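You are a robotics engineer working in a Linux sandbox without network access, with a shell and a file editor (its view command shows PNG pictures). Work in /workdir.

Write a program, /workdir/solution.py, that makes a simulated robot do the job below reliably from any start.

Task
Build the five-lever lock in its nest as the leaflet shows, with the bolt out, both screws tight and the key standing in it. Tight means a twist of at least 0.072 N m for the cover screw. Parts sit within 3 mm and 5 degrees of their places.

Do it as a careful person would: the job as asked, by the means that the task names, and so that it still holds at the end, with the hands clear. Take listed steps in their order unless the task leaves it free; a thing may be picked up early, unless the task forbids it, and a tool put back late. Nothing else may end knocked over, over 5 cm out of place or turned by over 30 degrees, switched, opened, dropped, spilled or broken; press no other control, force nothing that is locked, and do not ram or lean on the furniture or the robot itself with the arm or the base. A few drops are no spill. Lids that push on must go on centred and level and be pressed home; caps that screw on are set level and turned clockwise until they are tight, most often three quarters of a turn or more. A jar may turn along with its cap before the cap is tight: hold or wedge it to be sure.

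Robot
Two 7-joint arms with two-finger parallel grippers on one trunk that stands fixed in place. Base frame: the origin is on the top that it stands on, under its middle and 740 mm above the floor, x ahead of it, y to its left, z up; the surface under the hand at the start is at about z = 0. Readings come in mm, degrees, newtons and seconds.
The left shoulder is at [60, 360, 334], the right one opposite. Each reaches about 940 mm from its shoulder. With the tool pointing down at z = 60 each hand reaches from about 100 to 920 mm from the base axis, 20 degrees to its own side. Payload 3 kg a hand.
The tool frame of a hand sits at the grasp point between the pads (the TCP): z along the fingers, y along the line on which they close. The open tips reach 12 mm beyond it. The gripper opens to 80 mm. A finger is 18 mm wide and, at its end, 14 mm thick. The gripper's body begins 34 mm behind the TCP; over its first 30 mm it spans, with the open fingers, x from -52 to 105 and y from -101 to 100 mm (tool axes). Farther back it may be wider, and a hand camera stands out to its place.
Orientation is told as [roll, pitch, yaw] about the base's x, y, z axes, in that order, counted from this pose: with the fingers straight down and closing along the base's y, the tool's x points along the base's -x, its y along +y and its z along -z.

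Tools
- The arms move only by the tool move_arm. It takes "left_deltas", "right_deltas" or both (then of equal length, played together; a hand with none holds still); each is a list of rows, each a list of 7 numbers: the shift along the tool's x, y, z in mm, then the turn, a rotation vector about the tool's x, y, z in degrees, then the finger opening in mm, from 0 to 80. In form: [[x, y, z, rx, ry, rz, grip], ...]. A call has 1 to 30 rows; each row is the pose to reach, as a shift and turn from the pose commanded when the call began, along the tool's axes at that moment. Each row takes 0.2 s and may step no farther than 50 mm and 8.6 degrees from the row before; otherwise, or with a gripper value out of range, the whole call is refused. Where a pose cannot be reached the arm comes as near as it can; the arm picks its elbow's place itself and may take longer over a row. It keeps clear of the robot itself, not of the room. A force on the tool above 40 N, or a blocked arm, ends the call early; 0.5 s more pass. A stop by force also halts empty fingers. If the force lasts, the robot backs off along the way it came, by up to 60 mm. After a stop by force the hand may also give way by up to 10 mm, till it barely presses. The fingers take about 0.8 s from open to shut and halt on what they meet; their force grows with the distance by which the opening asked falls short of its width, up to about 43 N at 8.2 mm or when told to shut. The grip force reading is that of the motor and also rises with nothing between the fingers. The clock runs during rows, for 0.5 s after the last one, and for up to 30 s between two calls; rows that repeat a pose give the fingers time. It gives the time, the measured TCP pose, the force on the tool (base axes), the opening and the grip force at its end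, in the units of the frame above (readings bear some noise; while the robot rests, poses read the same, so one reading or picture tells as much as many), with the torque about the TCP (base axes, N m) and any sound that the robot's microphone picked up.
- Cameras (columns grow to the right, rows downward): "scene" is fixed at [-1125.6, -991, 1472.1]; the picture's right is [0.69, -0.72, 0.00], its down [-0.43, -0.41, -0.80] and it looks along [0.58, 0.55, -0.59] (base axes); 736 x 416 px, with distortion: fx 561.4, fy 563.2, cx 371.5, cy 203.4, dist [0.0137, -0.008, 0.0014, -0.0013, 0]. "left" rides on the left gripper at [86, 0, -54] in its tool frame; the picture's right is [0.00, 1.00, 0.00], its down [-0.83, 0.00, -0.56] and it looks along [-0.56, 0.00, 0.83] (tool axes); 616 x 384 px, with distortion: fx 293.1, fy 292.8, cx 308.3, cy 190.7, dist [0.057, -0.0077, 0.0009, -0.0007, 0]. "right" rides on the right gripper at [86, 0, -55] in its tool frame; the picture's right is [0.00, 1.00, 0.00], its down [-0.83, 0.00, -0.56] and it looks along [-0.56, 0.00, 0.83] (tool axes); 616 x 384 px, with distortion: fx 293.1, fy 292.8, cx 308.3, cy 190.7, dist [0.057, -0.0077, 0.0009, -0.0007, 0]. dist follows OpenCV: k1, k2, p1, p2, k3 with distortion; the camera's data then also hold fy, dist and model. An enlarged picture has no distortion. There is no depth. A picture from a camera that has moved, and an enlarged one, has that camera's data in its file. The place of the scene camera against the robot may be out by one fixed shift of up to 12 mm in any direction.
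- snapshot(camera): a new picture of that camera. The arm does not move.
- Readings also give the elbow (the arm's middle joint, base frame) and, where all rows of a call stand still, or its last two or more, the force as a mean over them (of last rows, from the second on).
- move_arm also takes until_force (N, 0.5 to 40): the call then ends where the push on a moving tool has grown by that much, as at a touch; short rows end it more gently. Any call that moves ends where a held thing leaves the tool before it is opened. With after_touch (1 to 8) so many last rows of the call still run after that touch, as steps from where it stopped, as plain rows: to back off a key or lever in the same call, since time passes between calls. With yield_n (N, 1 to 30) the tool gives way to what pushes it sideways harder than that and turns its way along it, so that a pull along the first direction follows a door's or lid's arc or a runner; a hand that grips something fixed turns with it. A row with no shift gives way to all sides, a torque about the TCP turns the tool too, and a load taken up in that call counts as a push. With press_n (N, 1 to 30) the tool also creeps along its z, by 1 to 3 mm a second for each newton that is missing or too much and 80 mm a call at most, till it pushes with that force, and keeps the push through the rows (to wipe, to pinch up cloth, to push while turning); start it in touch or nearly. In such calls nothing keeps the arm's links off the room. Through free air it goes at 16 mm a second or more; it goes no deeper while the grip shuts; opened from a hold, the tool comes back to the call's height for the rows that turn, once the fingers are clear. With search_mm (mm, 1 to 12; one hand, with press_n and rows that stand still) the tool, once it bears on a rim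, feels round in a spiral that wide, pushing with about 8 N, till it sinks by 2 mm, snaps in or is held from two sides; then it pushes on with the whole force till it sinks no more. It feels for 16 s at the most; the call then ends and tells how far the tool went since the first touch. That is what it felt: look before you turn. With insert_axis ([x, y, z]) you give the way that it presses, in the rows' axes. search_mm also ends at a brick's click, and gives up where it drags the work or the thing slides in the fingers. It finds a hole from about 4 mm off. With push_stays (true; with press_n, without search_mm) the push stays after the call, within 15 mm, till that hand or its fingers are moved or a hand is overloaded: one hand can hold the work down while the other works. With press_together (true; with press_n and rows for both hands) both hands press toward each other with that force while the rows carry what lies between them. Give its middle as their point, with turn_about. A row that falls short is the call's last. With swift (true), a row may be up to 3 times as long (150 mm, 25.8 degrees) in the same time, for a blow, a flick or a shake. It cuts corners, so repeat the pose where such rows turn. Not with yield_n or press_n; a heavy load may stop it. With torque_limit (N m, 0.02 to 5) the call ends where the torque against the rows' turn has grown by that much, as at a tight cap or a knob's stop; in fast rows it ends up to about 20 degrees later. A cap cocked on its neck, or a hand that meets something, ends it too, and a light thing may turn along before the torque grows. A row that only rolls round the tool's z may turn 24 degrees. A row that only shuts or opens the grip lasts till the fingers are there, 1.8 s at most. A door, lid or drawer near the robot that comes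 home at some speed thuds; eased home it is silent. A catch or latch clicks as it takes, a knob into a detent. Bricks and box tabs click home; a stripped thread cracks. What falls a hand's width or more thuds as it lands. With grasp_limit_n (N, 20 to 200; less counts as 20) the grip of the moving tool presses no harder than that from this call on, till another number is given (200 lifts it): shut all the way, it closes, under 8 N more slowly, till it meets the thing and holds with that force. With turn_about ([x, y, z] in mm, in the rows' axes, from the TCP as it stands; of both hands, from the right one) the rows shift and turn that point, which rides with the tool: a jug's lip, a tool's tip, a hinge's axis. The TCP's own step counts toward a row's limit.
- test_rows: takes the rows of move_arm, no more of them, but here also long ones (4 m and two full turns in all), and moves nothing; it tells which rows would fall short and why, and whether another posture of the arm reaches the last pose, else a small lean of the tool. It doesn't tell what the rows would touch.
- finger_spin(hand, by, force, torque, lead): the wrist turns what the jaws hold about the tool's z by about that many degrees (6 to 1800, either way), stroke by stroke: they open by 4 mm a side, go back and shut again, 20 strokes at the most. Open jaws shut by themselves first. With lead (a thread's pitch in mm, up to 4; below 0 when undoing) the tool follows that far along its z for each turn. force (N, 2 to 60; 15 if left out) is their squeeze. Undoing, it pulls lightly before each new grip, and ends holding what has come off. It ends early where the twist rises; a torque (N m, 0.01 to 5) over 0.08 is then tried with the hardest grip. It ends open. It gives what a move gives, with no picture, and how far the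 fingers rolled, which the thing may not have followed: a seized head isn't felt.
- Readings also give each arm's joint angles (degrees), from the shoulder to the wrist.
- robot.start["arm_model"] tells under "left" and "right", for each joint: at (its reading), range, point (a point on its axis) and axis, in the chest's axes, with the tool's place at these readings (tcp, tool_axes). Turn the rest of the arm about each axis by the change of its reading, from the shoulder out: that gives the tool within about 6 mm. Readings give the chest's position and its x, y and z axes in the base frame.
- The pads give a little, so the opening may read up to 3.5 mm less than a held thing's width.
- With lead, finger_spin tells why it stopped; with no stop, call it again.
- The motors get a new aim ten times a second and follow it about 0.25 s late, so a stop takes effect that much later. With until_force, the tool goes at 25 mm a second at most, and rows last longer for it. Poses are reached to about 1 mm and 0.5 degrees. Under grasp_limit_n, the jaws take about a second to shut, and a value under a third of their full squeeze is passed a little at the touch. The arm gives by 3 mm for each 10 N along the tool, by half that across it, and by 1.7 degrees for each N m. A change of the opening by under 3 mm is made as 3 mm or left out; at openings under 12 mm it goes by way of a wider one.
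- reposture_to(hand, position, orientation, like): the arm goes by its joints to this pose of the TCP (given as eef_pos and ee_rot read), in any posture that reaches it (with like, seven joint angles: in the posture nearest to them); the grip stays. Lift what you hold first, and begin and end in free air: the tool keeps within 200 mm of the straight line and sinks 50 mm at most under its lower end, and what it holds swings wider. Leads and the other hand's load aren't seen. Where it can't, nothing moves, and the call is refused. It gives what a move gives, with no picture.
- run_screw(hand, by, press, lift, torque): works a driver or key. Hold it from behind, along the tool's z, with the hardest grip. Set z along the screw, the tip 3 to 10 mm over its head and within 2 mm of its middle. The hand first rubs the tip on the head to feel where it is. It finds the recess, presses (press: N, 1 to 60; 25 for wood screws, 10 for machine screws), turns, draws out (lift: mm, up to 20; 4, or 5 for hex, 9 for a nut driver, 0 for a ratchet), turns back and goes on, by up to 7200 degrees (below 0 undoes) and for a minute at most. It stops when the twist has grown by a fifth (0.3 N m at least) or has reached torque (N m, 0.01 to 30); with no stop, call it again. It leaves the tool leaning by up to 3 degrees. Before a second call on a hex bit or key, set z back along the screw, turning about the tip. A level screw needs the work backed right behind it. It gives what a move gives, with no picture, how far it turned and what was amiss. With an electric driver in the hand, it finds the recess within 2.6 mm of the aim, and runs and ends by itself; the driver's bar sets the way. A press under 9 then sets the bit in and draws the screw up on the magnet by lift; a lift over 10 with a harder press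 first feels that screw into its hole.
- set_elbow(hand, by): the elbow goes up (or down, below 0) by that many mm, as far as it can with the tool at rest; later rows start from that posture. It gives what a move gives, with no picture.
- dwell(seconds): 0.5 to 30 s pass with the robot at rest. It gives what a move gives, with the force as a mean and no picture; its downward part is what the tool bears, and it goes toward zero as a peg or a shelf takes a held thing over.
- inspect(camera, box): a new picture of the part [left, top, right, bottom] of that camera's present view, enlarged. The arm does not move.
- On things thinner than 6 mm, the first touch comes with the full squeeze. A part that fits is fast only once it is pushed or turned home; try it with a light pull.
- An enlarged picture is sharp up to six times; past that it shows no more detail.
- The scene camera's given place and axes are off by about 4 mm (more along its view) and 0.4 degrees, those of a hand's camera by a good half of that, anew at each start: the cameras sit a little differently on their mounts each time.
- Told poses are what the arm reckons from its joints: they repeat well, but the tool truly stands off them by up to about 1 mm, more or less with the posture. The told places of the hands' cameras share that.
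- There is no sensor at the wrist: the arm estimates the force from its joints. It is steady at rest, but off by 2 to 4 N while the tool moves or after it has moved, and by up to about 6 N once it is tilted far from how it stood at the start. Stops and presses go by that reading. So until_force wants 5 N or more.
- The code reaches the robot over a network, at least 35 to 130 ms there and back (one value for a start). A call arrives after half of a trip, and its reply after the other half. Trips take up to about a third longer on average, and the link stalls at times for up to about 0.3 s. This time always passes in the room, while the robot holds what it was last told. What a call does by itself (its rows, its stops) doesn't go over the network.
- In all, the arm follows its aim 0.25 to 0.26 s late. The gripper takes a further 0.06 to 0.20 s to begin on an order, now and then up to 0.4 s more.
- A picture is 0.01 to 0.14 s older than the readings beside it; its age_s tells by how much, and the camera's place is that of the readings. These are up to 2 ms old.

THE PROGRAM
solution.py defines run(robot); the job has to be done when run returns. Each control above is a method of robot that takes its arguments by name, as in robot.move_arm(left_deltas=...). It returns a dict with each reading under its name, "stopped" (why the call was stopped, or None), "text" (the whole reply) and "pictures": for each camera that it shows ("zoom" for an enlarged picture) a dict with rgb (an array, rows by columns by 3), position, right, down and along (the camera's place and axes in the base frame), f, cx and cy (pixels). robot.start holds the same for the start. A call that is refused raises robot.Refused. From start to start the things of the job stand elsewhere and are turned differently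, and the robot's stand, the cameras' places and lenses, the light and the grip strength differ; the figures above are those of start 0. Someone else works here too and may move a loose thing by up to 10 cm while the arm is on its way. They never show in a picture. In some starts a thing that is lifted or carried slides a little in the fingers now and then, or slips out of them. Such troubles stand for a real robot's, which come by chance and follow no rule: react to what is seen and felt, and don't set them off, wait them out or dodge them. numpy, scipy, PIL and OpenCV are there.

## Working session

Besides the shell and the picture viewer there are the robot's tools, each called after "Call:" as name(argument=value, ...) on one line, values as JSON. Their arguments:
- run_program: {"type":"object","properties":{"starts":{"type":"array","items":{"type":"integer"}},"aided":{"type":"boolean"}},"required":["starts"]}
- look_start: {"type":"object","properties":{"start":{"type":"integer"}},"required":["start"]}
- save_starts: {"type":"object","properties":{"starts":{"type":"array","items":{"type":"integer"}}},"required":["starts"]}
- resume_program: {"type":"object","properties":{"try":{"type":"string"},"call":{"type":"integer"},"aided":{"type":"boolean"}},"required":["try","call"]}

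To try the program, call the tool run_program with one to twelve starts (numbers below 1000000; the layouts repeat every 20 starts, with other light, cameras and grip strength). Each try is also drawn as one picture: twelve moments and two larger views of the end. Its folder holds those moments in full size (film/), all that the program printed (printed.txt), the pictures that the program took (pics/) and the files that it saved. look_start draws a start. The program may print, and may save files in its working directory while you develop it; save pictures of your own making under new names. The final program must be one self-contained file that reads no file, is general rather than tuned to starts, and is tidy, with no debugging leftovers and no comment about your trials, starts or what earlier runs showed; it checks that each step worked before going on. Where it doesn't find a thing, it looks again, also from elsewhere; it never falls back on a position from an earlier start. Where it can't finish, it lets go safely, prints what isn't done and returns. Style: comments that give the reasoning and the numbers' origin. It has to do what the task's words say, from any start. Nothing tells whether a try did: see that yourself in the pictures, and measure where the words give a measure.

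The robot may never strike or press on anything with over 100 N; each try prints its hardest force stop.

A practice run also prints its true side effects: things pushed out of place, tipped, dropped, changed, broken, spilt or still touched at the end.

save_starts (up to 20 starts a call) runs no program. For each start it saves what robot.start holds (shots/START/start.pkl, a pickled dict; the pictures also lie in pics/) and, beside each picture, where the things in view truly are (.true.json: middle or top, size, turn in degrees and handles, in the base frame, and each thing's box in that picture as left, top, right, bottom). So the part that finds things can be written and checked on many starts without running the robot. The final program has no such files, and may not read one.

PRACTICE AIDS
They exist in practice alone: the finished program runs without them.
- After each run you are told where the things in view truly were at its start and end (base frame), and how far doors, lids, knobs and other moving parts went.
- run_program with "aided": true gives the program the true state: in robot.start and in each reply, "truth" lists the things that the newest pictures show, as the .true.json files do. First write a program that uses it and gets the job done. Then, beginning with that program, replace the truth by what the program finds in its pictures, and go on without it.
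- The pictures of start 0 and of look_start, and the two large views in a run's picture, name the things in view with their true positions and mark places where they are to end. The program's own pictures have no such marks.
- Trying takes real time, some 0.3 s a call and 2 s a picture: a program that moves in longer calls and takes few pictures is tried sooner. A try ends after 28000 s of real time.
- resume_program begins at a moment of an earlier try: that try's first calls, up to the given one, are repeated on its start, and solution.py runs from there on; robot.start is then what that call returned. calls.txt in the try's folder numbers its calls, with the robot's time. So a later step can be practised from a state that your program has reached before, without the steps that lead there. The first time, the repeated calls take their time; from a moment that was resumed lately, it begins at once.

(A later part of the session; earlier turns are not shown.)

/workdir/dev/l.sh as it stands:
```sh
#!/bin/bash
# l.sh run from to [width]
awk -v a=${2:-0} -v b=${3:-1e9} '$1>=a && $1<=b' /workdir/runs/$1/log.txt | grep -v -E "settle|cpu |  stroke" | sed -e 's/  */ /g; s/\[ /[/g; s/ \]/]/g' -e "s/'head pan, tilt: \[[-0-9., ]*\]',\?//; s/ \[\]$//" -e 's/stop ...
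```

View /workdir/runs/047_start124/film.png

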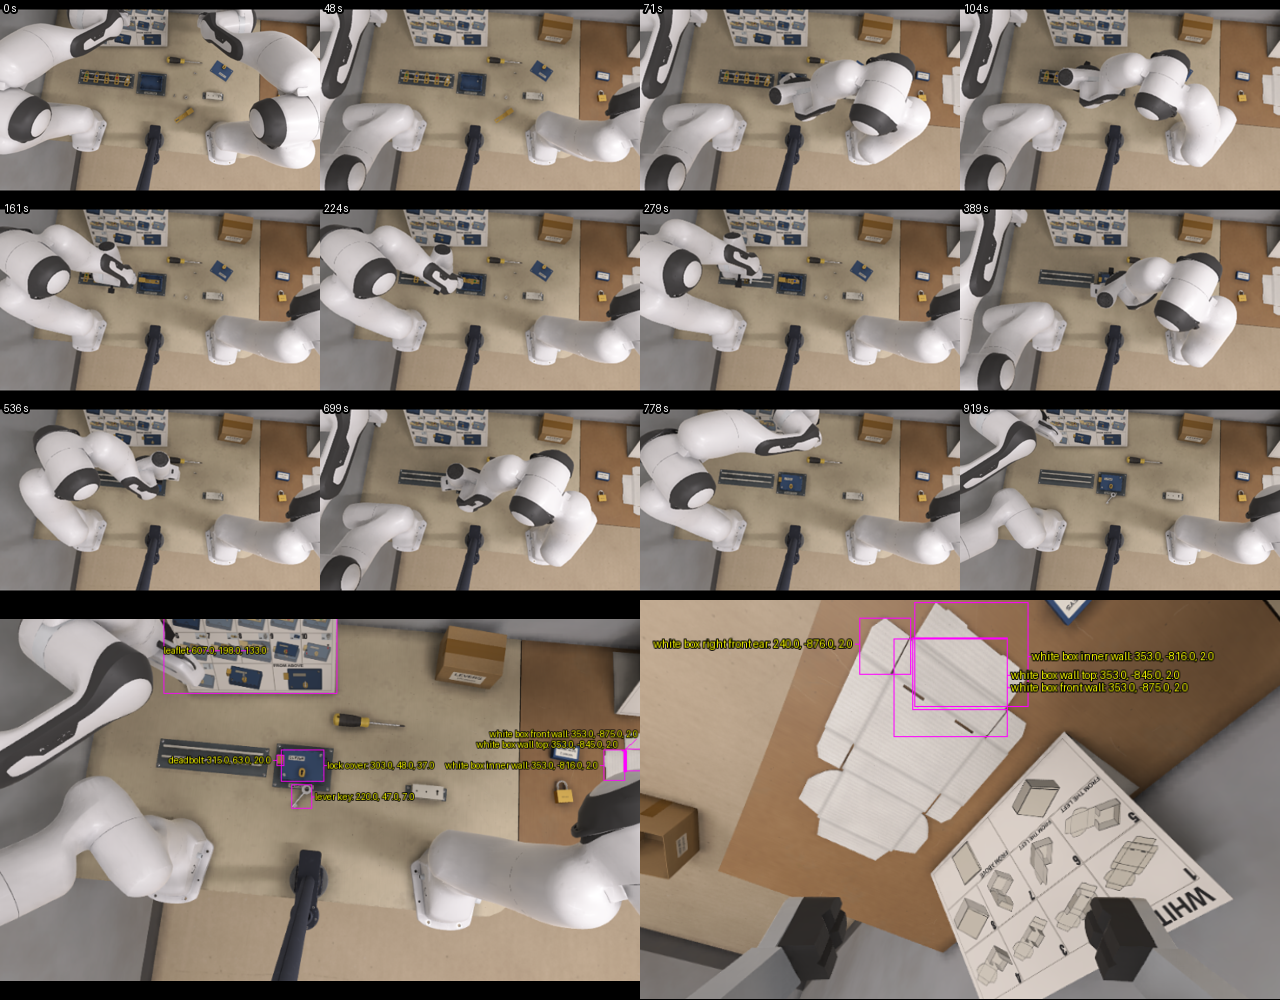

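```bash
cd /workdir && dev/l.sh 047_start124 763 889 260; dev/l.sh 047_start124 87 125 200
```

```text
 763.3 091_case q 0.95 [302.1 46.53 0.15 0.03 -0.04 -90.21] change [-0.04 0.31 -0.04 -0. 0.01 -0.02]
 763.3 092_head q 0.95 [271.2 93.83 32.75 0.54 -0.38 -90.21] off [-0.18 -0.05 0.23 0.54 0.11 -0.]
 763.3 likeness 0.97
 763.3 >> the screw 2 is in
 763.3 ===== key t 763.3
 763.3 plan key left hold (0, 0, 63.1) pitch 0 yaw -90 -> -90 lean 0 cost 0.9 room 24.8 25.3 
 772.8 ! right [340.8 -827.9 433.5] miss [0.8 2.1 3.5] F [0.1, -1.9, 0.3] gap 79.9 0.0 q [-13 -4 -44 107 -4 76 -1]
 780.9 094_key q 0.94 [267.23 -322.47 2.82 1.69 -1.55 -89.78]
 782.7 ! left [285.3 -322.3 119.] miss [20.56 0.27 8.13] F [-0.7, 0.8, -0.8] gap 39.6 0.1 q [45 51 36 84 -36 56 1] ['stopped in row 2 (left hand): the arm was blocked (arm near the other arm); the commanded pose is now the measured one']
 782.7 >> the left arm was stopped
 782.7 plan key left hold (0, 0, 63.1) pitch 0 yaw -90 -> -90 lean 0 cost 0.8 room 24.5 25.3 
 782.7 limber left 0.3 [45. 51. 36. 84. -36. 56. 1.] [45. 51. 36. 84. -36. 56. 1.] REFUSED
 784.6 limber left 0.3 [44. 51. 36. 82. -35. 58. -1.] [44. 51. 36. 82. -35. 58. -1.] REFUSED
 784.6 095_key q 0.95 [267.16 -322.34 2.68 1.7 -1.54 -89.79]
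 786.3 096_key_stereo q 0.95 [266.79 -322.49 2.84 1.09 -1.43 -89.88] flat
 793.2 grip short -0.2 off [-0.25 0.64 0.23] left [265.5 -322.5 71.7] miss [1.31 -0.22 -0.02] F [-1.9, 0.5, -1.3] gap 24.8 28.5 q [43 57 40 84 -43 54 6]
 799.5 foretold [-71. 13. 123. 164. -27. 24. -12.] [-52. 21. 103. 160. -42. 32. -0.]
 801.5 098_case q 0.90 [302.91 48.69 0.02 -0.02 0.08 -90.23] change [-2.16 0.8 -0.14 -0.11 0.05 -0.02]
 801.5 099_key_held q 0.52 [285.21 47.13 51.42 2.88 1.02 -90.18] change [-1.55 0.15 0.73 -0.45 2.47 0.74]
 806.5 ! left [284.2 48.5 109.9] miss [0.97 -0.55 31.35] F [-1.6, 2.5, 0.2] gap 24.5 28.9 q [-38 18 82 158 -42 25 -7] ["TOUCH row 5
 807.6 ! left [284.5 48. 109.6] miss [0.3 -0.5 31.57] F [-0.8, 0.0, -0.8] gap 24.5 28.6 q [-37 18 81 157 -42 24 -7] ["TOUCH row 3
 807.6 seat caught [0.58 -1.15 30.57]
 824.6 ! left [284.1 49.3 102.2] miss [-0.4 1.3 -7.4] F [2.4, -0.6, 10.1] gap 24.5 29.1 q [-32 17 76 158 -42 22 -6] ['the left tool went since the first touch: [-0.4, 0.9, -6.9]']
 824.6 felt left [284.1 49.3 102.2] miss [0. 0. 0.] F [2.4, -0.6, 10.1] gap 24.5 29.1 q [-32 17 76 158 -42 22 -6] ['the left tool went since the first touch: [-0.4, 0.9, -6.9]']
 824.6 seat off [0.18 0.15 23.17]
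 825.9 ! left [282.2 50.1 115.7] miss [-1.9 0.8 -2.33] F [-1.0, 1.3, -1.9] gap 24.5 28.8 q [-42 18 87 158 -40 25 -9]
 829.6 101_case q 0.90 [302.84 48.73 -0.01 0.04 0.05 -90.18] change [-0.04 -0.07 -0.02 0.05 0.02 0.05]
 829.6 102_key_held q 0.49 [283.13 48.01 57.76 -0.95 0.38 -90.56] change [-6.22 0.09 -4.53 0.66 -0.47 -0.62]
 834.4 ! left [283.7 48.6 103.2] miss [0.01 0.33 32.76] F [-1.8, 0.8, -0.8] gap 24.5 29.3 q [-32 15 77 158 -40 22 -8] ["TOUCH row 4
 835.5 ! left [284.2 48.7 102.4] miss [0.5 0.1 32.08] F [-1.9, 1.6, 0.9] gap 24.5 28.6 q [-31 16 76 158 -40 22 -8] ["TOUCH row 3
 836.5 ! left [284.4 48.1 102.3] miss [0.2 -0.6 31.98] F [-1.8, -0.4, 0.9] gap 24.5 28.9 q [-31 16 76 158 -40 21 -8] ["TOUCH row 2
 836.5 seat caught [0.79 -0.64 30.98]
 853.5 ! left [283.9 47.4 98.2] miss [-0.5 -0.7 -4.1] F [3.6, -0.9, 5.9] gap 24.1 28.3 q [-27 15 72 158 -40 20 -9] ['the left tool went since the first touch: [-0.9, -0.1, -3.9]']
 853.5 felt left [283.9 47.4 98.2] miss [0. 0. 0.] F [3.6, -0.9, 5.9] gap 24.1 28.3 q [-27 15 72 158 -40 20 -9] ['the left tool went since the first touch: [-0.9, -0.1, -3.9]']
 853.5 seat off [0.29 -1.34 26.88]
 854.7 ! left [283.2 49.8 108.6] miss [-0.7 2.4 -1.72] F [0.2, 0.9, -1.8] gap 24.1 28.6 q [-36 15 82 158 -37 22 -12]
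 858.3 104_case q 0.91 [302.66 48.91 0.12 0.11 0.07 -89.99] change [-0.18 -0.18 0.13 0.03 0.06 0.19]
 858.3 105_key_held q 0.50 [282.92 46.31 54.75 -1.2 -1.8 -89.99] change [-3.47 -0.47 -3.29 -0.12 -1.85 0.07]
 865.6 ! left [284. 47.3 98.2] miss [-0.43 -1.33 31.41] F [-1.1, 1.1, 1.2] gap 24.1 29.5 q [-24 13 70 157 -34 22 -11] ["TOUCH row 4
 866.6 ! left [284.2 47.2 98.1] miss [0.2 -0.1 32.31] F [0.2, 0.8, 1.6] gap 24.1 28.8 q [-23 13 70 157 -34 22 -11] ["TOUCH row 2
 866.6 seat caught [0.35 -0.69 31.31]
 880.8 ! left [285.3 48.6 65.6] miss [1.1 1.4 -32.5] F [-1.2, 0.8, -0.8] gap 23.0 29.4 q [-6 18 50 154 -49 20 0] ['the left tool went since the first touch: [0.8, 1.3, -32.8]', 'stopped in row 3 (left hand): it sank and bears again, or is held from two sides; 
 880.8 felt left [285.3 48.6 65.6] miss [0. 0. 0.] F [-1.2, 0.8, -0.8] gap 23.0 29.4 q [-6 18 50 154 -49 20 0] ['the left tool went since the first touch: [0.8, 1.3, -32.8]', 'stopped in row 3 (left hand): it sank and bears again, or is held from two sides; th
 880.8 seat off [1.45 0.71 -1.19]
 883.9 106_key q 0.33 [283.56 45.07 14.34 -0.47 0.38 -89.46]
 883.9 >> the key does not look seated
 883.9 uneasy left 2.3 [-60. 8. 102. 138. 11. 62. 37.]
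 883.9 uneasy left 2.8 [-57. -16. 107. 128. 17. 74. -7.]
 883.9 uneasy left 4.5 [-82. 25. 134. 156. -19. 47. 69.]
 883.9 uneasy left 2.5 [-44. -8. 106. 133. -5. 67. -27.]
 883.9 uneasy left 5.3 [-88. 27. 123. 157. 3. 42. 81.]
 883.9 uneasy left 4.6 [-78. 28. 129. 155. -26. 52. 29.]
 883.9 uneasy left 3.6 [-74. 21. 119. 133. 1. 74. 49.]
 883.9 uneasy left 5.2 [-73. 31. 124. 154. -35. 54. -10.]
 883.9 uneasy left 3.0 [-58. 5. 111. 123. -1. 84. 10.]
 883.9 uneasy left 4.6 [-87. 22. 140. 157. -14. 41. 111.]
 883.9 uneasy left 8.3 [-86. 37. 146. 153. -17. 63. 74.]
 883.9 limber left 17.3 [-49. 9. 99. 158. -23. 24. -19.] [-49. 9. 99. 158. -23. 24. -19.] REFUSED
 888.7 ! left [369.2 187.5 270.3] miss [-0.8 -212.5 -209.7] F [-1.4, 1.0, -0.5] gap 79.9 0.0 q [-102 43 132 156 -36 62 5] ['the left forearm leant on something, up to 213 N', 'stopped in row 10 (left hand): the arm was blocked (forearm on something outside); t
 888.7 >> the left arm was stopped on its way
 888.7 uneasy left 12.2 [-81. 3. 123. 138. 16. 63. 33.]
 888.7 uneasy left 12.2 [-73. -9. 124. 129. 10. 72. -0.]
 888.7 uneasy left 13.4 [-92. 22. 145. 157. -12. 46. 64.]
 888.7 uneasy left 12.7 [-97. 23. 133. 157. 13. 42. 74.]
 888.7 uneasy left 12.4 [-65. -4. 127. 133. -9. 68. -23.]
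 888.7 uneasy left 12.9 [-84. 25. 137. 156. -21. 50. 25.]
 888.7 uneasy left 12.6 [-88. 15. 131. 133. 7. 75. 43.]
 888.7 uneasy left 12.4 [-77. 28. 128. 155. -32. 53. -13.]
 888.7 uneasy left 12.5 [-77. 3. 129. 123. 1. 84. 8.]
 888.7 uneasy left 13.2 [-105. 32. 143. 151. 7. 57. 83.]
 888.7 awkward left 17.1 [-102. 43. 132. 156. -36. 62. 5.]
 87.8 013_bolt q 0.91 [312.54 60.51 10.48 0.36 -0.37 -90.09]
 87.8 placed bolt off [0.89 -0.91 -0.61 0.43 0.16 -0.07]
 87.8 >> the bolt is in
 87.8 ===== red lever t 87.8
 87.8 plan red lever right hold (-47, 0, 1) pitch 20 yaw -178 -> 91 lean 20 cost 2.6 room 5.3 0.9 
 87.8 test right  row 4 (row 4: meets the other arm; short by 84.0 mm;AP)
 87.8 test right  row 4 (row 4: meets the other arm; short by 84.0 mm;AP)
 87.8 plan red lever right hold (-47, 0, 1) pitch 10 yaw -178 -> 91 lean 10 cost 2.8 room 4.5 1.0 
 92.7 limber right 0.5 [45. 26. 20. 131. -80. 37. -47.] [63. 24. 2. 132. -74. 31. -49.] 
 94.7 014_red_lever q 0.94 [331.85 241.19 12.63 0.12 -0.32 1.92]
 96.0 015_red_lever_stereo q 0.91 [331.57 241.6 11.72 0.05 0.35 2.16] flat
 101.4 grip short -0.5 off [-0.1 -0.3 0.34] right [284.3 240.1 23.4] miss [-0.05 0.29 -0.31] F [-0.1, -1.4, 0.9] gap 23.4 29.0 q [54 44 16 105 -39 34 -83]
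 104.3 ! right [285. 197.3 47.4] miss [11.22 129.16 -15.65] F [0.3, -0.2, 1.0] gap 0.0 22.5 q [55 36 14 113 -34 35 -66] ['stopped in row 7 (right hand): the held thing left the tool; the commanded pos
 104.3 >> the red lever slipped out of the fingers
 114.0 017_red_lever q 0.99 [332.57 213.83 13.61 -3.6 -0.59 -5.66]
 116.5 018_red_lever_stereo q 0.97 [332.38 213.85 13.94 -0.2 -0.11 -5.67] flat
 116.5 plan red lever left hold (-47, 0, 1) pitch 20 yaw -6 -> -89 lean 20 cost 3.7 room 2.1 1.0 
 124.4 ! right [621. -44.8 275.1] miss [-62.51 237.64 -38.63] F [-0.8, -0.9, 0.6] gap 79.9 0.1 q [35 28 -12 86 17 81 35] ['the right wrist leant on something, up to 47 N', 'stopped in row 15 (right ha
 124.4 >> the right arm was stopped on its way
 124.4 plan red lever left hold (-47, 0, 1) pitch 20 yaw -6 -> -89 lean 20 cost 3.7 room 2.1 1.0 
```

```bash
cd /workdir && sed -n 1,110p src/20_shapes.py; sed -n 296,338p src/20_shapes.py
```

```text
# ----------------------------------------------------------------------------------------------
# Edge models.  All sizes were measured in enlarged hand-camera pictures, to about 0.1 mm.
# ----------------------------------------------------------------------------------------------

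def arc(cx, cy, r, start=0, end=360, n=24):
    a = np.radians(np.linspace(start, end, n + 1))
    if end - start == 360:
        a = a[:-1]
    return list(zip(cx + r * np.cos(a), cy + r * np.sin(a)))


def box(x0, x1, y0, y1, r=0.0, n=1):
    if not r:
        return [(x1, y1), (x0, y1), (x0, y0), (x1, y0)]
    return (arc(x1 - r, y1 - r, r, 0, 90, n) + arc(x0 + r, y1 - r, r, 90, 180, n)
            + arc(x0 + r, y0 + r, r, 180, 270, n) + arc(x1 - r, y0 + r, r, 270, 360, n))


def keyhole(cx, cy, r, half, length):
    """A circle with a slot toward -y; the outline starts and ends at the slot's far end."""
    a = math.degrees(math.asin(half / r))
    return [(cx + half, cy - length)] + arc(cx, cy, r, a - 90, 270 - a, 14) + [(cx - half, cy - length)]


class Solid:
    """An outline with holes, drawn out from z0 to z1 of its own frame."""

    def __init__(self, outline, holes, z0, z1, pose):
        self.back = inv(pose)
        self.corners = apply(pose, [(x, y, z) for x, y in outline for z in (z0, z1)])
        self.plain = z1 <= 3 and np.ptp(outline, axis=0).prod() > 1600  # a thin, bare plate: small things show on it
        self.lo = np.r_[np.min(outline, 0) - 1, z0]
        self.hi = np.r_[np.max(outline, 0) + 1, z1]
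        self.cells = min(10, 1200 / (self.hi - self.lo)[:2].max())  # map cells per mm
        mask = np.zeros(self.cell(self.hi)[::-1] + 2, np.uint8)
        for points, value in [(outline, 1)] + [(hole, 0) for hole in holes]:
            cv2.fillPoly(mask, [self.cell(np.array(points))], value)
        inside, outside = (cv2.distanceTransform(m, cv2.DIST_L2, 3) for m in (mask, 1 - mask))
        self.depth = (inside - mask - outside) / self.cells  # mm inside the outline

    def cell(self, P):
        return np.round((P[..., :2] - self.lo[:2]) * self.cells).astype(np.int32)

    def distance(self, points):
        """How far each point is from this; below 0 inside."""
        P = apply(self.back, points)
        nearest = np.clip(P, self.lo, self.hi)
        depth = self.depth[tuple(self.cell(nearest).T[::-1])]
        inside = np.minimum(depth, np.minimum(P[:, 2] - self.lo[2], self.hi[2] - P[:, 2]))
        return np.where(inside > 0, -inside, np.sqrt(((P - nearest) ** 2).sum(1) + np.minimum(depth, 0) ** 2))

    def hides(self, points, eye, inset):
        """Whether the sight line from each point to the eye runs deeper than inset through this."""
        P = apply(self.back, points)
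        ray = apply(self.back, eye) - P
        length = np.linalg.norm(ray, axis=1)
        ray /= length[:, None]
        ray[np.abs(ray) < 1e-6] = 1e-6
        ta, tb = (self.lo + [0, 0, inset] - P) / ray, (self.hi - [0, 0, inset] - P) / ray
        t0 = np.maximum(np.minimum(ta, tb).max(1), 0.3)
        t1 = np.minimum(np.maximum(ta, tb).min(1), length)
        hidden = t1 > t0
        if hidden.any():
            t = t0[hidden, None] + (t1 - t0)[hidden, None] * np.linspace(0, 1, 40)
            cell = self.cell(P[hidden, None, :2] + t[..., None] * ray[hidden, None, :2])
            hidden[hidden] = (self.depth[cell[..., 1], cell[..., 0]] > inset).any(1)
        return hidden


class Shape:
    """Points along the edges of a thing, about step mm apart, and the solids that it is made of."""

    def __init__(self, step):
        self.step = step
        self.points, self.along = np.zeros((0, 3)), np.zeros((0, 3))
        self.faces = np.zeros((0, 2, 3))  # set on round surfaces, which show an edge only in outline
        self.solids, self.fixings = [], []
        self.pose = np.eye(4)  # frame in which the next pieces are given

    def line(self, a, b, faces=((0, 0, 0), (0, 0, 0))):
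        a, b = apply(self.pose, [a, b])
        length = np.linalg.norm(b - a)
        if length > 0.05:
            n = max(1, round(length / self.step))
            self.points = np.r_[self.points, a + (np.arange(n)[:, None] + 0.5) / n * (b - a)]
            self.along = np.r_[self.along, [(b - a) / length] * n]
            self.faces = np.r_[self.faces, [np.array(faces) @ self.pose[:3, :3].T] * n]

    def loop(self, outline, z, closed=True):
        for a, b in zip(outline, outline[1:] + outline[:1] * closed):
            self.line((*a, z), (*b, z))

    def solid(self, outline, z0, z1, holes=()):
        self.solids.append(Solid(outline, holes, z0, z1, self.pose))

    def fix(self, places, z):
        """The heads of the screws that hold it to the bench."""
        for x, y in places:
            self.solid(arc(x, y, 4.5), z, z + 3)
            self.fixings.append((x, y, z))

    def prism(self, outline, z0, z1, holes=(), foot=True):
        self.solid(outline, z0, z1, holes)
        for points in (outline, *holes):
            self.loop(points, z1)
            if foot:
                self.loop(points, z0)
            side = np.roll(points, -1, 0) - np.array(points)
            normals = np.c_[side[:, 1], -side[:, 0], 0 * side[:, 0]] / np.linalg.norm(side, axis=1)[:, None]
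            for p, before, after in zip(points, np.roll(normals, 1, 0), normals):
    cuts = [(3.9 + 2.32 * (i + end), -depth) for i, depth in enumerate((9.7, 7.3, 8.9, 10.5, 8.1)) for end in (0, 1)]
    s.prism([(3.9, -2), *cuts, (15.5, -2)], -1.3, 1.3)
    s.prism(arc(63.1, 0, 13), -2, 2, [arc(65.1, 0, 6.5)])
    return s


def driver_shape():
    """Origin at the tip, z toward the handle's end."""
    s = Shape(1.5)
    s.lathe([(0.8, 0), (2.85, 4.2), (3.0, 15.8), (3.05, 100)], [2])
    s.lathe([(6, 100), (10.6, 103), (12.3, 106), (13.1, 110), (12.1, 121), (12.4, 126.3), (14.2, 136), (15.9, 148),
             (16.2, 189), (15.9, 196), (15.0, 199), (12.8, 202), (7, 205)], [5, 8])
    return s


@functools.lru_cache(maxsize=None)
def jaws_shape(gap):
    """Both fingers in the tool's frame: the pads' sharp edges, and the whole as a screen."""
    s = Shape(0.5)
    for side in (-1, 1):
        s.pose = shift(y=side * gap / 2)
        for a, b in (((8.96, 9.47, -4.7), (8.87, 9.53, 8.4)), ((8.82, 14.47, -4.8), (8.62, 14.45, 8.3)),
                     ((8.95, 8.8, -5.70), (8.75, 1.0, -5.57)), ((-8.75, 0.9, -5.58), (-8.82, 7.9, -5.74)),
                     ((6.91, 1.0, 10.97), (7.02, 8.9, 11.10))):
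            s.line(np.multiply(a, (1, side, 1)), np.multiply(b, (1, side, 1)))
        s.pose = s.pose @ frame(axes=[[0, 0, 1], [1, 0, 0], [0, 1, 0]])
        outline = [(-0.4, 12), (15, 12), (15, -5), (40, -36), (22, -36), (8, -6.2), (-0.4, -6.2)]
        s.solid([(side * y, z) for y, z in outline], -9.5, 9.5)
    return s


DOT = (-16.4, 0.0)
CASE, NEST, RACK, BLOCK = case_shape(), nest_shape(), rack_shape(), block_shape()
LEAFLET, CARTON = leaflet_shape(), carton_shape()
ARM_FOOT, MAST = post_shape((92, 30), (82, 140), (65, 400)), post_shape((46, 40), (22, 300))
BOLT, BOLT_HEAD, CURTAIN = bolt_shape(), bolt_head_shape(), curtain_shape()
COVER, SHUT_CASE = cover_shape(Shape(1.0)), shut_case_shape()
SCREW, HEAD, KEY, DRIVER = screw_shape(), screw_shape(shank=False), key_shape(), driver_shape()
# In the leaflet's order, steps 3 to 7, lowest first.
LEVERS = {'red': lever_shape(1.15, -2.9), 'green': lever_shape(4.7, 3.05), 'white': lever_shape(2.35, -1.45),
          'blue': lever_shape(0.0, 1.55), 'black': lever_shape(3.55, 0.05)}
```

```bash
cd /workdir && grep -l "set_elbow" -r dev runs --include=*.py --include=calls.txt 2>/dev/null | head; grep -h "set_elbow" -r runs --include=calls.txt | head -5; grep -h -i "elbow" runs/*/printed.txt | grep -v "_elbow:" | sort | uniq -c | sort -rn | head -10 | cut -c1-300; ls dev runs | tr '\n' ' '
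```

```text
dev/src_v1/50_hand.py
dev/src_v2/50_hand.py
runs/039_start3/calls.txt
runs/039_start3/solution.py
runs/040_start5/calls.txt
runs/040_start5/solution.py
runs/041_start37/calls.txt
runs/041_start37/solution.py
runs/040_start2/calls.txt
runs/040_start2/solution.py
58 75.3 s set_elbow
31 33.4 s set_elbow
34 38.7 s set_elbow
96 155.2 s set_elbow
89 112.0 s set_elbow
      1 dict_keys(['stopped', 'text', 'time_s', 'left_eef_pos', 'left_ee_rot', 'left_wrist_force', 'left_ft_torque', 'left_finger_gap', 'left_grasp_force', 'left_joint angles', 'left_elbow', 'right_eef_pos', 'right_ee_rot', 'right_wrist_force', 'right_ft_torque', 'right_finger_gap', 'right_grasp_for
dev: ba.py ba2.py ba3.py ba_case.py base.py c1.py c2.py c3.py case_g.pkl devkit.py e1.py e10.py e11.py e12.py e13.py e2.py e3.py e4.py e5.py e6.py e7.py e8.py e9.py ed.py fake.py fitp.py hand_over.py heads.py l.sh lib.py mk.sh mont.py p1.py p2.py p3.py rect.py src_v0 src_v1 src_v2 src_v3 state t1.py t2.py t3.py t4.py t5.py t6.py t7.py t8.py t9.py vis.py x1.py x1a.py x2.py xlib.py  runs: 002_start1 003_start1 004_start1 005_start3 006_start1 007_start3 008_start3 009_start3 010_start3 011_start3 012_start3 013_start3 014_start3 015_start3 016_start3 017_start3 018_start3 019_start3 020_start3 021_start3 022_start3 023_start3 024_start3 025_start3 026_start3 027_start3 028_start3 029_start3 030_start3 031_start3 032_start3 033_start3 034_start3 035_start3 036_start3 037_start0 037_start1 037_start10 037_start2 037_start4 037_start5 037_start6 037_start7 037_start8 037_start9 038_start3 039_start3 039_start4 040_start0 040_start1 040_start2 040_start5 041_start22 041_start25 041_start27 041_start37 042_start0 043_start22 043_start43 043_start47 043_start49 043_start51 043_start54 043_start57 043_start58 044_start22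 044_start25 044_start27 044_start37 045_start22 045_start25 046_start100 046_start101 046_start103 046_start106 046_start109 046_start110 047_start120 047_start121 047_start124 047_start126 047_start129 047_start130 
```

```bash
cd /workdir && grep -n -B12 -A10 "set_elbow" dev/src_v2/50_hand.py | cut -c1-200; grep -h -i "elbow" runs/039_start3/log.txt runs/040_start*/log.txt runs/041_start37/log.txt | cut -c1-400 | head -12
```

```text
153-
154-    def feel_in(self):
155-        """Press down lightly and feel round till what is held sinks in."""
156-        down = [float(v) for v in -self.aim[2, :3]]
157-        self.play([self.aim] * 3, press_n=8, search_mm=3, insert_axis=down)
158-        show(self, '   felt')  #DEV
159-        self.aim = self.pose
160-
161-    def raise_elbow(self):
162-        """The controller lets the elbow drift aside, where it could meet the room; joint 3 tells how far."""
163-        if abs(self.joints[2]) > (35 if self.part else 22) and apart(self.pose, self.elbow_set_at)[0] > 50:
164-            before = np.round(self.joints)  #DEV
165:            self.read(self.robot.set_elbow(hand=self.side, by=200))
166-            self.elbow_set_at = self.pose
167-            log('   elbow', self.side, before, np.round(self.joints), self.reply[self.side + '_elbow'])  #DEV
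168-
169-    # -- looking
170-
171-    def picture(self, lo, hi):
172-        """An enlarged picture that holds this window of the camera's view."""
173-        lo, hi = np.clip(lo, 0, self.picture_size), np.clip(hi, 0, self.picture_size)
174-        size = self.picture_size * np.clip(((hi - lo) / self.picture_size).max(), 1 / 6, 1)
175-        lo = np.clip((lo + hi - size) / 2, 0, self.picture_size - size)
  29.0    elbow right [-11. -36. -34. 132. -19.  79.  15.] [-76.1, -380.0, 630.0]
  30.3    elbow left [ 11. -11.  18. 119.  19. 102.  26.] [70.1, 333.1, 659.1]
  31.2    elbow left [ 11. -11.  17. 119.  19. 102.  26.] [70.1, 333.1, 659.1]
  33.6    elbow left [ 11. -11.  17. 119.  19. 102.  26.] [70.1, 333.1, 659.1]
  35.5    elbow left [ 11. -11.  17. 119.  19. 102.  26.] [70.1, 333.1, 659.1]
  44.4    elbow left [ 47.  29.  35. 131. -48.  36. -39.] [170.0, 172.1, 576.8]
  49.1    elbow left [ 52.  20.  31. 133. -35.  37. -49.] [132.8, 197.1, 606.9]
  64.1    elbow left [ 75.  22.  15. 128. -36.  44. -41.] [87.1, 170.1, 598.1]
  73.7    elbow left [ 70.  29.  20. 126. -46.  42. -33.] [110.9, 141.9, 572.1]
  98.4    elbow left [ 17. -47. -16. 136. -12.  90.   6.] [-101.0, 434.1, 607.9]
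  99.6    elbow right [-32. -30. -17. 133.  -9.  76.   5.] [-32.0, -331.9, 646.0]
 100.5    elbow right [-32. -31. -17. 133.  -9.  76.   5.] [-32.0, -331.9, 646.0]
```

```bash
cd /workdir && grep -h -i "elbow" runs/040_start*/log.txt runs/041_start*/log.txt runs/042_start0/log.txt | cut -c1-200 | head -30; grep -h -E "limber" runs/04[5-7]*/log.txt | wc -l;  grep -h -E "limber" runs/04[5-7]*/log.txt | grep -c REFUSED; grep -E "limber" runs/04[5-7]*/log.txt | grep REFUSED | cut -c6-170 | sed 's/  */ /g' | head -40
```

```text
  29.0    elbow right [-11. -36. -34. 132. -19.  79.  15.] [-76.1, -380.0, 630.0]
  30.3    elbow left [ 11. -11.  18. 119.  19. 102.  26.] [70.1, 333.1, 659.1]
  31.2    elbow left [ 11. -11.  17. 119.  19. 102.  26.] [70.1, 333.1, 659.1]
  33.6    elbow left [ 11. -11.  17. 119.  19. 102.  26.] [70.1, 333.1, 659.1]
  35.5    elbow left [ 11. -11.  17. 119.  19. 102.  26.] [70.1, 333.1, 659.1]
  44.4    elbow left [ 47.  29.  35. 131. -48.  36. -39.] [170.0, 172.1, 576.8]
  49.1    elbow left [ 52.  20.  31. 133. -35.  37. -49.] [132.8, 197.1, 606.9]
  64.1    elbow left [ 75.  22.  15. 128. -36.  44. -41.] [87.1, 170.1, 598.1]
  73.7    elbow left [ 70.  29.  20. 126. -46.  42. -33.] [110.9, 141.9, 572.1]
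  98.4    elbow left [ 17. -47. -16. 136. -12.  90.   6.] [-101.0, 434.1, 607.9]
  99.6    elbow right [-32. -30. -17. 133.  -9.  76.   5.] [-32.0, -331.9, 646.0]
 100.5    elbow right [-32. -31. -17. 133.  -9.  76.   5.] [-32.0, -331.9, 646.0]
 116.1    elbow right [ 50.  41.  27. 107. -44.  40. -77.] [200.0, -135.2, 525.2]
 126.3    elbow right [ 61.  47.  17.  96. -36.  40. -81.] [176.1, -99.1, 493.2]
 150.1    elbow right [ 70.  13. -17. 119.  26.  66.  39.] [134.0, -228.0, 623.2]
 192.1    elbow right [  7. -46. -45. 131. -30.  85.  26.] [-116.0, -441.2, 596.8]
  15.6    elbow left [ 12. -11.  17. 119.  18. 102.  27.] [70.0, 333.0, 659.1]
  97.3    elbow right [ 50.  48.  24.  93. -54.  46. -76.] [217.9, -118.9, 486.9]
 106.2    elbow right [ 58.  48.  17.  94. -50.  42. -73.] [190.1, -102.1, 486.9]
 166.8    elbow right [  0. -42. -41. 132. -26.  82.  21.] [-103.2, -415.1, 611.9]
  43.3    elbow right [ 43.  28.  16. 127.   2.  32.  56.] [202.9, -194.1, 576.0]
  55.5    elbow right [ 43.  27.  16. 128.   3.  32.  55.] [200.0, -199.0, 581.1]
  57.2    elbow right [ 43.  27.  16. 127.   3.  32.  55.] [201.1, -199.0, 580.9]
  69.9    elbow right [ 50.  40.  28. 109. -59.  43. -64.] [198.9, -137.1, 528.2]
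  79.0    elbow right [ 53.  42.  20. 106. -55.  39. -69.] [199.0, -128.1, 516.0]
 101.5    elbow right [ -9. -36. -34. 132. -20.  80.  16.] [-78.1, -386.0, 629.2]
 117.8    elbow left [  1.  -9. -15. 173. -14.  36.  -4.] [89.9, 381.2, 659.2]
 118.7    elbow left [  1.  -9. -15. 173. -14.  36.  -4.] [89.9, 381.2, 659.2]
 124.1    elbow left [ -1. -13. -18. 150. -12.  67. -10.] [63.9, 384.9, 659.9]
 125.8    elbow left [ -1. -13. -17. 150. -12.  67. -10.] [63.9, 384.9, 659.9]
126
17
045_start22/log.txt: 664.7 limber left 0.7 [ 52. 40. 19. 101. -14. 22. -13.] [ 52. 40. 19. 101. -14. 22. -13.] REFUSED
046_start100/log.txt:1108.8 limber left 0.3 [ 42. 52. 40. 84. -6. 61. -16.] [ 42. 52. 40. 84. -6. 61. -16.] REFUSED
046_start100/log.txt:1385.5 limber right 0.9 [ 61. 43. 17. 86. -16. 83. -6.] [ 61. 43. 17. 86. -16. 83. -6.] REFUSED
046_start101/log.txt: 277.5 limber right 1.9 [ 64. 0. 10. 168. 14. 41. 6.] [ 64. 0. 10. 169. 14. 41. 6.] REFUSED
046_start101/log.txt: 707.6 limber right 2.3 [ 83. 40. -22. 110. -22. 24. 86.] [ 83. 40. -22. 110. -22. 24. 86.] REFUSED
046_start103/log.txt: 357.9 limber left 0.4 [ 44. 0. -4. 136. 18. 65. 30.] [ 44. 0. -4. 136. 18. 65. 30.] REFUSED
046_start103/log.txt: 397.2 limber right 1.8 [ 6. 28. 33. 147. -47. -11. -8.] [ 3. 28. 41. 151. -21. -11. -31.] REFUSED
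046_start110/log.txt: 166.2 limber left 0.3 [ 29. 0. 50. 131. 3. 52. 37.] [ 29. 1. 50. 131. 3. 52. 37.] REFUSED
047_start120/log.txt: 105.0 limber left 0.5 [ 39. 1. 7. 169. 22. 19. 25.] [ 39. 1. 7. 169. 22. 19. 25.] REFUSED
047_start121/log.txt: 299.4 limber right 1.9 [ 65. 0. 9. 169. 15. 40. 5.] [ 65. 0. 9. 169. 15. 40. 5.] REFUSED
047_start124/log.txt: 782.7 limber left 0.3 [ 45. 51. 36. 84. -36. 56. 1.] [ 45. 51. 36. 84. -36. 56. 1.] REFUSED
047_start124/log.txt: 784.6 limber left 0.3 [ 44. 51. 36. 82. -35. 58. -1.] [ 44. 51. 36. 82. -35. 58. -1.] REFUSED
047_start124/log.txt: 883.9 limber left 17.3 [-49. 9. 99. 158. -23. 24. -19.] [-49. 9. 99. 158. -23. 24. -19.] REFUSED
047_start126/log.txt:1741.9 limber left 0.6 [ 66. 38. 4. 101. 7. 22. -27.] [ 66. 38. 4. 101. 7. 22. -27.] REFUSED
047_start129/log.txt: 684.9 limber left 1.0 [ 61. 54. 14. 79. -14. 49. 115.] [ 61. 54. 14. 79. -14. 49. 115.] REFUSED
047_start129/log.txt: 882.7 limber left 0.3 [ 37. 50. 46. 89. -40. 69. 4.] [ 37. 50. 46. 89. -40. 69. 4.] REFUSED
047_start130/log.txt: 701.8 limber left 0.3 [ 34. 58. 50. 86. -14. 41. -12.] [ 34. 58. 50. 86. -14. 41. -12.] REFUSED
```

```bash
cd /workdir && grep -n "=====" runs/047_start121/log.txt | tr '\n' ';'; echo; dev/l.sh 047_start121 400 900 175 | grep -v -E "test |TOUCH|uneasy|limber" | head -110
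```

```text
29:  10.8 ===== bolt t 10.8;41:  72.7 ===== red lever t 72.7;55: 105.4 ===== green lever t 105.4;68: 143.2 ===== white lever t 143.2;82: 172.9 ===== blue lever t 172.9;94: 199.8 ===== black lever t 199.8;108: 228.0 ===== curtain t 228.0;128: 279.6 ===== cover t 279.6;161: 348.0 ===== screw 1 t 348.0;554:1034.5 ===== screw 2 t 1034.5;1405:2382.7 ===== key t 2382.7;
 403.8 peck [-0.78 -0.45 0.01] off [-0.83 -0.08 1.82]
 409.0 peck [0. -0.9 0.01] off [0.07 -0.68 1.82]
 414.4 peck [0.78 -0.45 0.] off [1.37 -0.68 3.52]
 419.2 peck [0.78 0.45 -0.01] off [0.37 0.72 1.82]
 424.1 peck [-0. 0.9 -0.01] off [0.67 1.12 1.82]
 428.7 064_case q 0.85 [302.78 98.06 0.89 0.1 0.06 -90.] change [-0.13 -0.13 0.16 -0.03 -0.02 0.06]
 428.7 065_screw_1_held q 0.68 [332.22 50.72 50.69 0.12 -0.67 149.65] change [0.01 0.03 0.01 0. 0.08 -0.08]
 435.6 peck [-0. 0. 0.] off [-0.46 0.19 1.66]
 441.1 peck [-0.78 0.45 0.] off [-0.66 0.59 1.66]
 446.1 peck [-0.78 -0.45 0.01] off [-0.76 -0.51 1.66]
 450.9 peck [-0.01 -0.9 0.01] off [0.54 -1.61 3.46]
 457.1 peck [0.78 -0.45 0.] off [0.84 -0.91 3.56]
 463.1 peck [0.78 0.45 -0.01] off [0.84 0.79 1.56]
 468.1 peck [0.01 0.9 -0.01] off [-0.16 0.89 1.76]
 472.7 067_case q 0.86 [303.38 97.69 0.85 0.09 0.09 -90.13] change [0.37 0.6 -0.04 -0.02 0.02 -0.12]
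 472.7 068_screw_1_held q 0.65 [333.06 50.67 50.76 0.74 -0.52 149.96] change [-0. 0.02 0.01 -0. -0.23 -0.03]
 477.4 peck [-0. 0. 0.] off [0.48 -0.03 3.5]
 483.4 peck [-1.3 0.75 0.] off [-0.72 0.77 1.7]
 488.1 peck [-2.08 1.2 0.] off [-2.22 1.27 3.5]
 492.1 peck [-2.08 0.3 0.01] off [-2.02 -0.03 3.3]
 497.1 peck [-1.3 -0.15 0.01] off [-0.62 -0.13 1.6]
 502.1 peck [-0.52 0.3 0.] off [-0.92 0.07 1.7]
 507.1 peck [-0.52 1.2 -0.01] off [-0.32 1.37 1.9]
 511.3 peck [-1.3 1.65 -0.01] off [-0.92 1.47 3.]
 512.2 >> the screw 1 does not go into its place
 531.0 spots 0.17(376,-96)
 531.0 070_screw_1 q 0.74 [376.2 -96.81 8.66 -88.51 38.09 110.39]
 531.0 071_screw_1 q 0.75 [376.29 -96.95 8.61 -89.8 37.93 108.49]
 531.0 072_screw_1 q 0.75 [376.32 -96.93 8.64 -89.32 37.65 108.78]
 531.0 073_screw_1 q 0.76 [376.29 -96.94 8.61 -89.76 37.84 108.53]
 531.0 074_screw_1 q 0.74 [376.33 -96.96 8.62 -89.45 38.01 108.74]
 548.6 075_screw_1_stereo q 0.73 [376.21 -96.79 5.05 -87.08 36.76 109.4] flat
 548.6 plan screw 1 right hold (0, 0, 1.5) pitch 50 yaw 134 -> 150 lean 27 cost 2.0 room 2.6 2.2 
 548.6 plan screw 1 right hold (0, 0, 1.5) pitch 45 yaw 134 -> 150 lean 32 cost 2.9 room 2.6 1.7 
 548.6 plan screw 1 left hold (0, 0, 1.5) pitch 45 yaw 134 -> 150 lean 32 cost 3.0 room 2.6 1.7 
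 562.8 076_screw_1 q 0.83 [376.28 -98.07 5.02 -87.55 36.82 109.16]
 564.8 077_screw_1_stereo q 0.82 [376.17 -97.96 5.7 -87.2 36.72 109.43] flat
 571.5 grip short 0.7 off [0.53 0.33 -0.35] left [373.5 -95.7 17.5] miss [-0.15 -0.33 0.36] F [2.5, -1.6, -0.1] gap 7.9 23.2 q [30 37 23 126 -155 29 -30]
 579.3 079_case q 0.79 [303.68 97.61 0.88 0.19 -0.1 -90.03] change [0.08 0.3 0.03 0.19 -0.06 0.1]
 579.3 080_screw_1_held q 0.65 [333.12 50.02 51.82 0.43 1.69 149.75] change [-0.55 0.22 0.01 -0.06 0.14 1.43]
 585.6 peck [-0. 0. 0.] off [0.43 -0.38 1.02]
 591.9 peck [-0.78 0.45 0.] off [-0.57 0.32 0.92]
 597.1 peck [-0.78 -0.45 -0.02] off [-0.87 0.02 0.92]
 604.2 peck [-0. -0.9 -0.02] off [-0.87 -1.28 3.52]
 611.1 peck [0.78 -0.45 -0.] off [1.43 -0.98 3.42]
 615.3 peck [0.78 0.45 0.02] off [0.93 0.72 3.22]
 620.1 peck [0. 0.9 0.02] off [0.63 0.52 3.02]
 624.8 082_case q 0.84 [303. 97.89 0.76 0.15 0.08 -90.11] change [-0.28 -0.68 -0.12 -0.15 0.09 -0.09]
 624.8 083_screw_1_held q 0.67 [333.23 50.66 51.51 -0.47 -1.31 149.91] change [-0.17 -0.15 0.02 0.03 -0.02 -0.93]
 632.1 peck [-0. 0. 0.] off [0.07 0.02 1.39]
 637.8 peck [-0.78 0.45 0.] off [-0.43 0.22 1.49]
 642.5 peck [-0.78 -0.45 -0.01] off [-0.33 -0.38 1.49]
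 650.4 peck [-0. -0.9 -0.01] off [0.27 -1.38 0.99]
 658.2 peck [0.78 -0.45 -0.] off [1.27 -1.08 0.89]
 666.0 peck [0.78 0.45 0.01] off [0.77 0.52 1.39]
 673.6 peck [0. 0.9 0.01] off [0.57 0.42 1.59]
 678.3 085_case q 0.85 [303.06 97.64 0.8 0.17 0.07 -90.34] change [0.25 0.06 0.04 0.03 0.01 -0.23]
 678.3 086_screw_1_held q 0.68 [332.89 50.38 50.43 0.37 -1.09 149.88] change [-0.02 0. 0.02 0.01 -0.41 -0.32]
 685.6 peck [-0. 0. 0.] off [0.01 0.17 1.18]
 690.5 peck [-0.78 0.45 0.] off [-0.89 0.47 3.48]
 694.4 peck [-0.78 -0.45 -0.] off [-0.59 -0.53 3.88]
 699.2 peck [-0. -0.9 -0.] off [0.71 -0.93 0.78]
 704.1 peck [0.78 -0.45 -0.] off [0.51 -0.83 0.88]
 711.1 peck [0.78 0.45 0.] off [1.01 0.67 1.28]
 715.3 peck [0. 0.9 0.] off [0.41 1.07 3.68]
 716.2 >> the screw 1 does not go into its place
 736.5 spots 0.17(375,-99)
 736.5 088_screw_1 q 0.67 [374.27 -99.33 8.67 -91.98 33.59 112.69]
 736.5 089_screw_1 q 0.72 [374.41 -98.82 8.65 -89.18 35.83 108.97]
 736.5 090_screw_1 q 0.71 [374.3 -98.97 8.7 -90.48 36.51 113.53]
 736.5 091_screw_1 q 0.71 [374.13 -99.12 8.71 -90.79 34.31 113.4]
 736.5 092_screw_1 q 0.70 [374.13 -99.13 8.71 -90.77 34.31 113.44]
 753.2 093_screw_1_stereo q 0.73 [374.35 -98.74 4.8 -88.22 35.51 110.8] flat
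 753.2 plan screw 1 right hold (0, 0, 1.5) pitch 50 yaw 136 -> 150 lean 27 cost 2.3 room 2.3 2.2 
 753.2 plan screw 1 right hold (0, 0, 1.5) pitch 45 yaw 136 -> 150 lean 32 cost 3.1 room 2.3 1.7 
 753.2 plan screw 1 left hold (0, 0, 1.5) pitch 45 yaw 136 -> 150 lean 32 cost 3.9 room 2.3 1.7 
 765.8 094_screw_1 q 0.80 [374.54 -99.92 4.71 -88.6 34.99 110.94]
 768.0 095_screw_1_stereo q 0.80 [374.44 -99.79 5.06 -88.55 35.27 111.07] flat
 774.6 grip short 0.1 off [0.07 -0.06 -0.] left [371.9 -97.3 16.3] miss [0.08 0.01 0.13] F [1.7, -1.7, 0.9] gap 7.9 26.8 q [32 37 22 126 -152 30 -30]
 782.4 097_case q 0.82 [302.79 97.66 0.65 0.19 0.09 -90.26] change [-0.02 -0.27 -0.15 -0. 0.03 0.08]
 782.4 098_screw_1_held q 0.68 [333.51 50.05 51.37 -0.91 -2.7 149.53] change [-0.77 -0.06 0.01 0.06 0.08 -1.65]
 789.0 peck [-0. 0. 0.] off [0.35 0.56 1.58]
 794.5 peck [-0.78 0.46 0.] off [-1.25 0.56 3.78]
 798.5 peck [-0.78 -0.44 0.02] off [0.05 -0.44 3.78]
 806.6 peck [-0.01 -0.9 0.02] off [0.65 -1.24 1.08]
 812.4 peck [0.78 -0.46 0.] off [0.75 -0.34 1.48]
 819.5 peck [0.78 0.44 -0.02] off [0.95 -0.14 1.38]
 825.6 peck [0.01 0.9 -0.02] off [-0.05 0.96 3.68]
 830.2 100_case q 0.82 [303.06 97.62 0.7 0.13 0.09 -90.25] change [0.04 0.27 0.06 -0.04 -0.04 0.01]
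 830.2 101_screw_1_held q 0.73 [332.74 49.96 50.57 0.54 -0.9 149.83] change [-0.01 0.07 0.01 -0.01 -0.39 -0.09]
 835.4 peck [-0. 0. 0.] off [0.28 0.04 1.56]
 841.3 peck [-0.78 0.45 0.] off [-0.82 0.04 1.26]
 849.0 peck [-0.78 -0.45 0.02] off [-0.12 -0.96 0.86]
 855.1 peck [-0. -0.9 0.02] off [0.18 -1.06 1.06]
 860.5 peck [0.78 -0.45 0.] off [1.38 -0.46 1.26]
 868.0 peck [0.78 0.45 -0.02] off [0.98 0.24 1.46]
 875.6 peck [0. 0.9 -0.02] off [-0.02 0.64 1.16]
 880.2 103_case q 0.79 [302.82 97.46 0.82 0.14 0.04 -90.23] change [0.16 -0.24 0.12 0.04 -0.03 0.02]
 880.2 104_screw_1_held q 0.71 [333.12 50. 51.37 0.08 -0.29 149.42] change [-0.03 0.04 0.02 0. 0.28 -0.03]
 888.7 peck [-0. 0. 0.] off [0.42 -0.8 0.86]
 894.6 peck [-0.78 0.46 0.] off [-0.38 0. 1.26]
```

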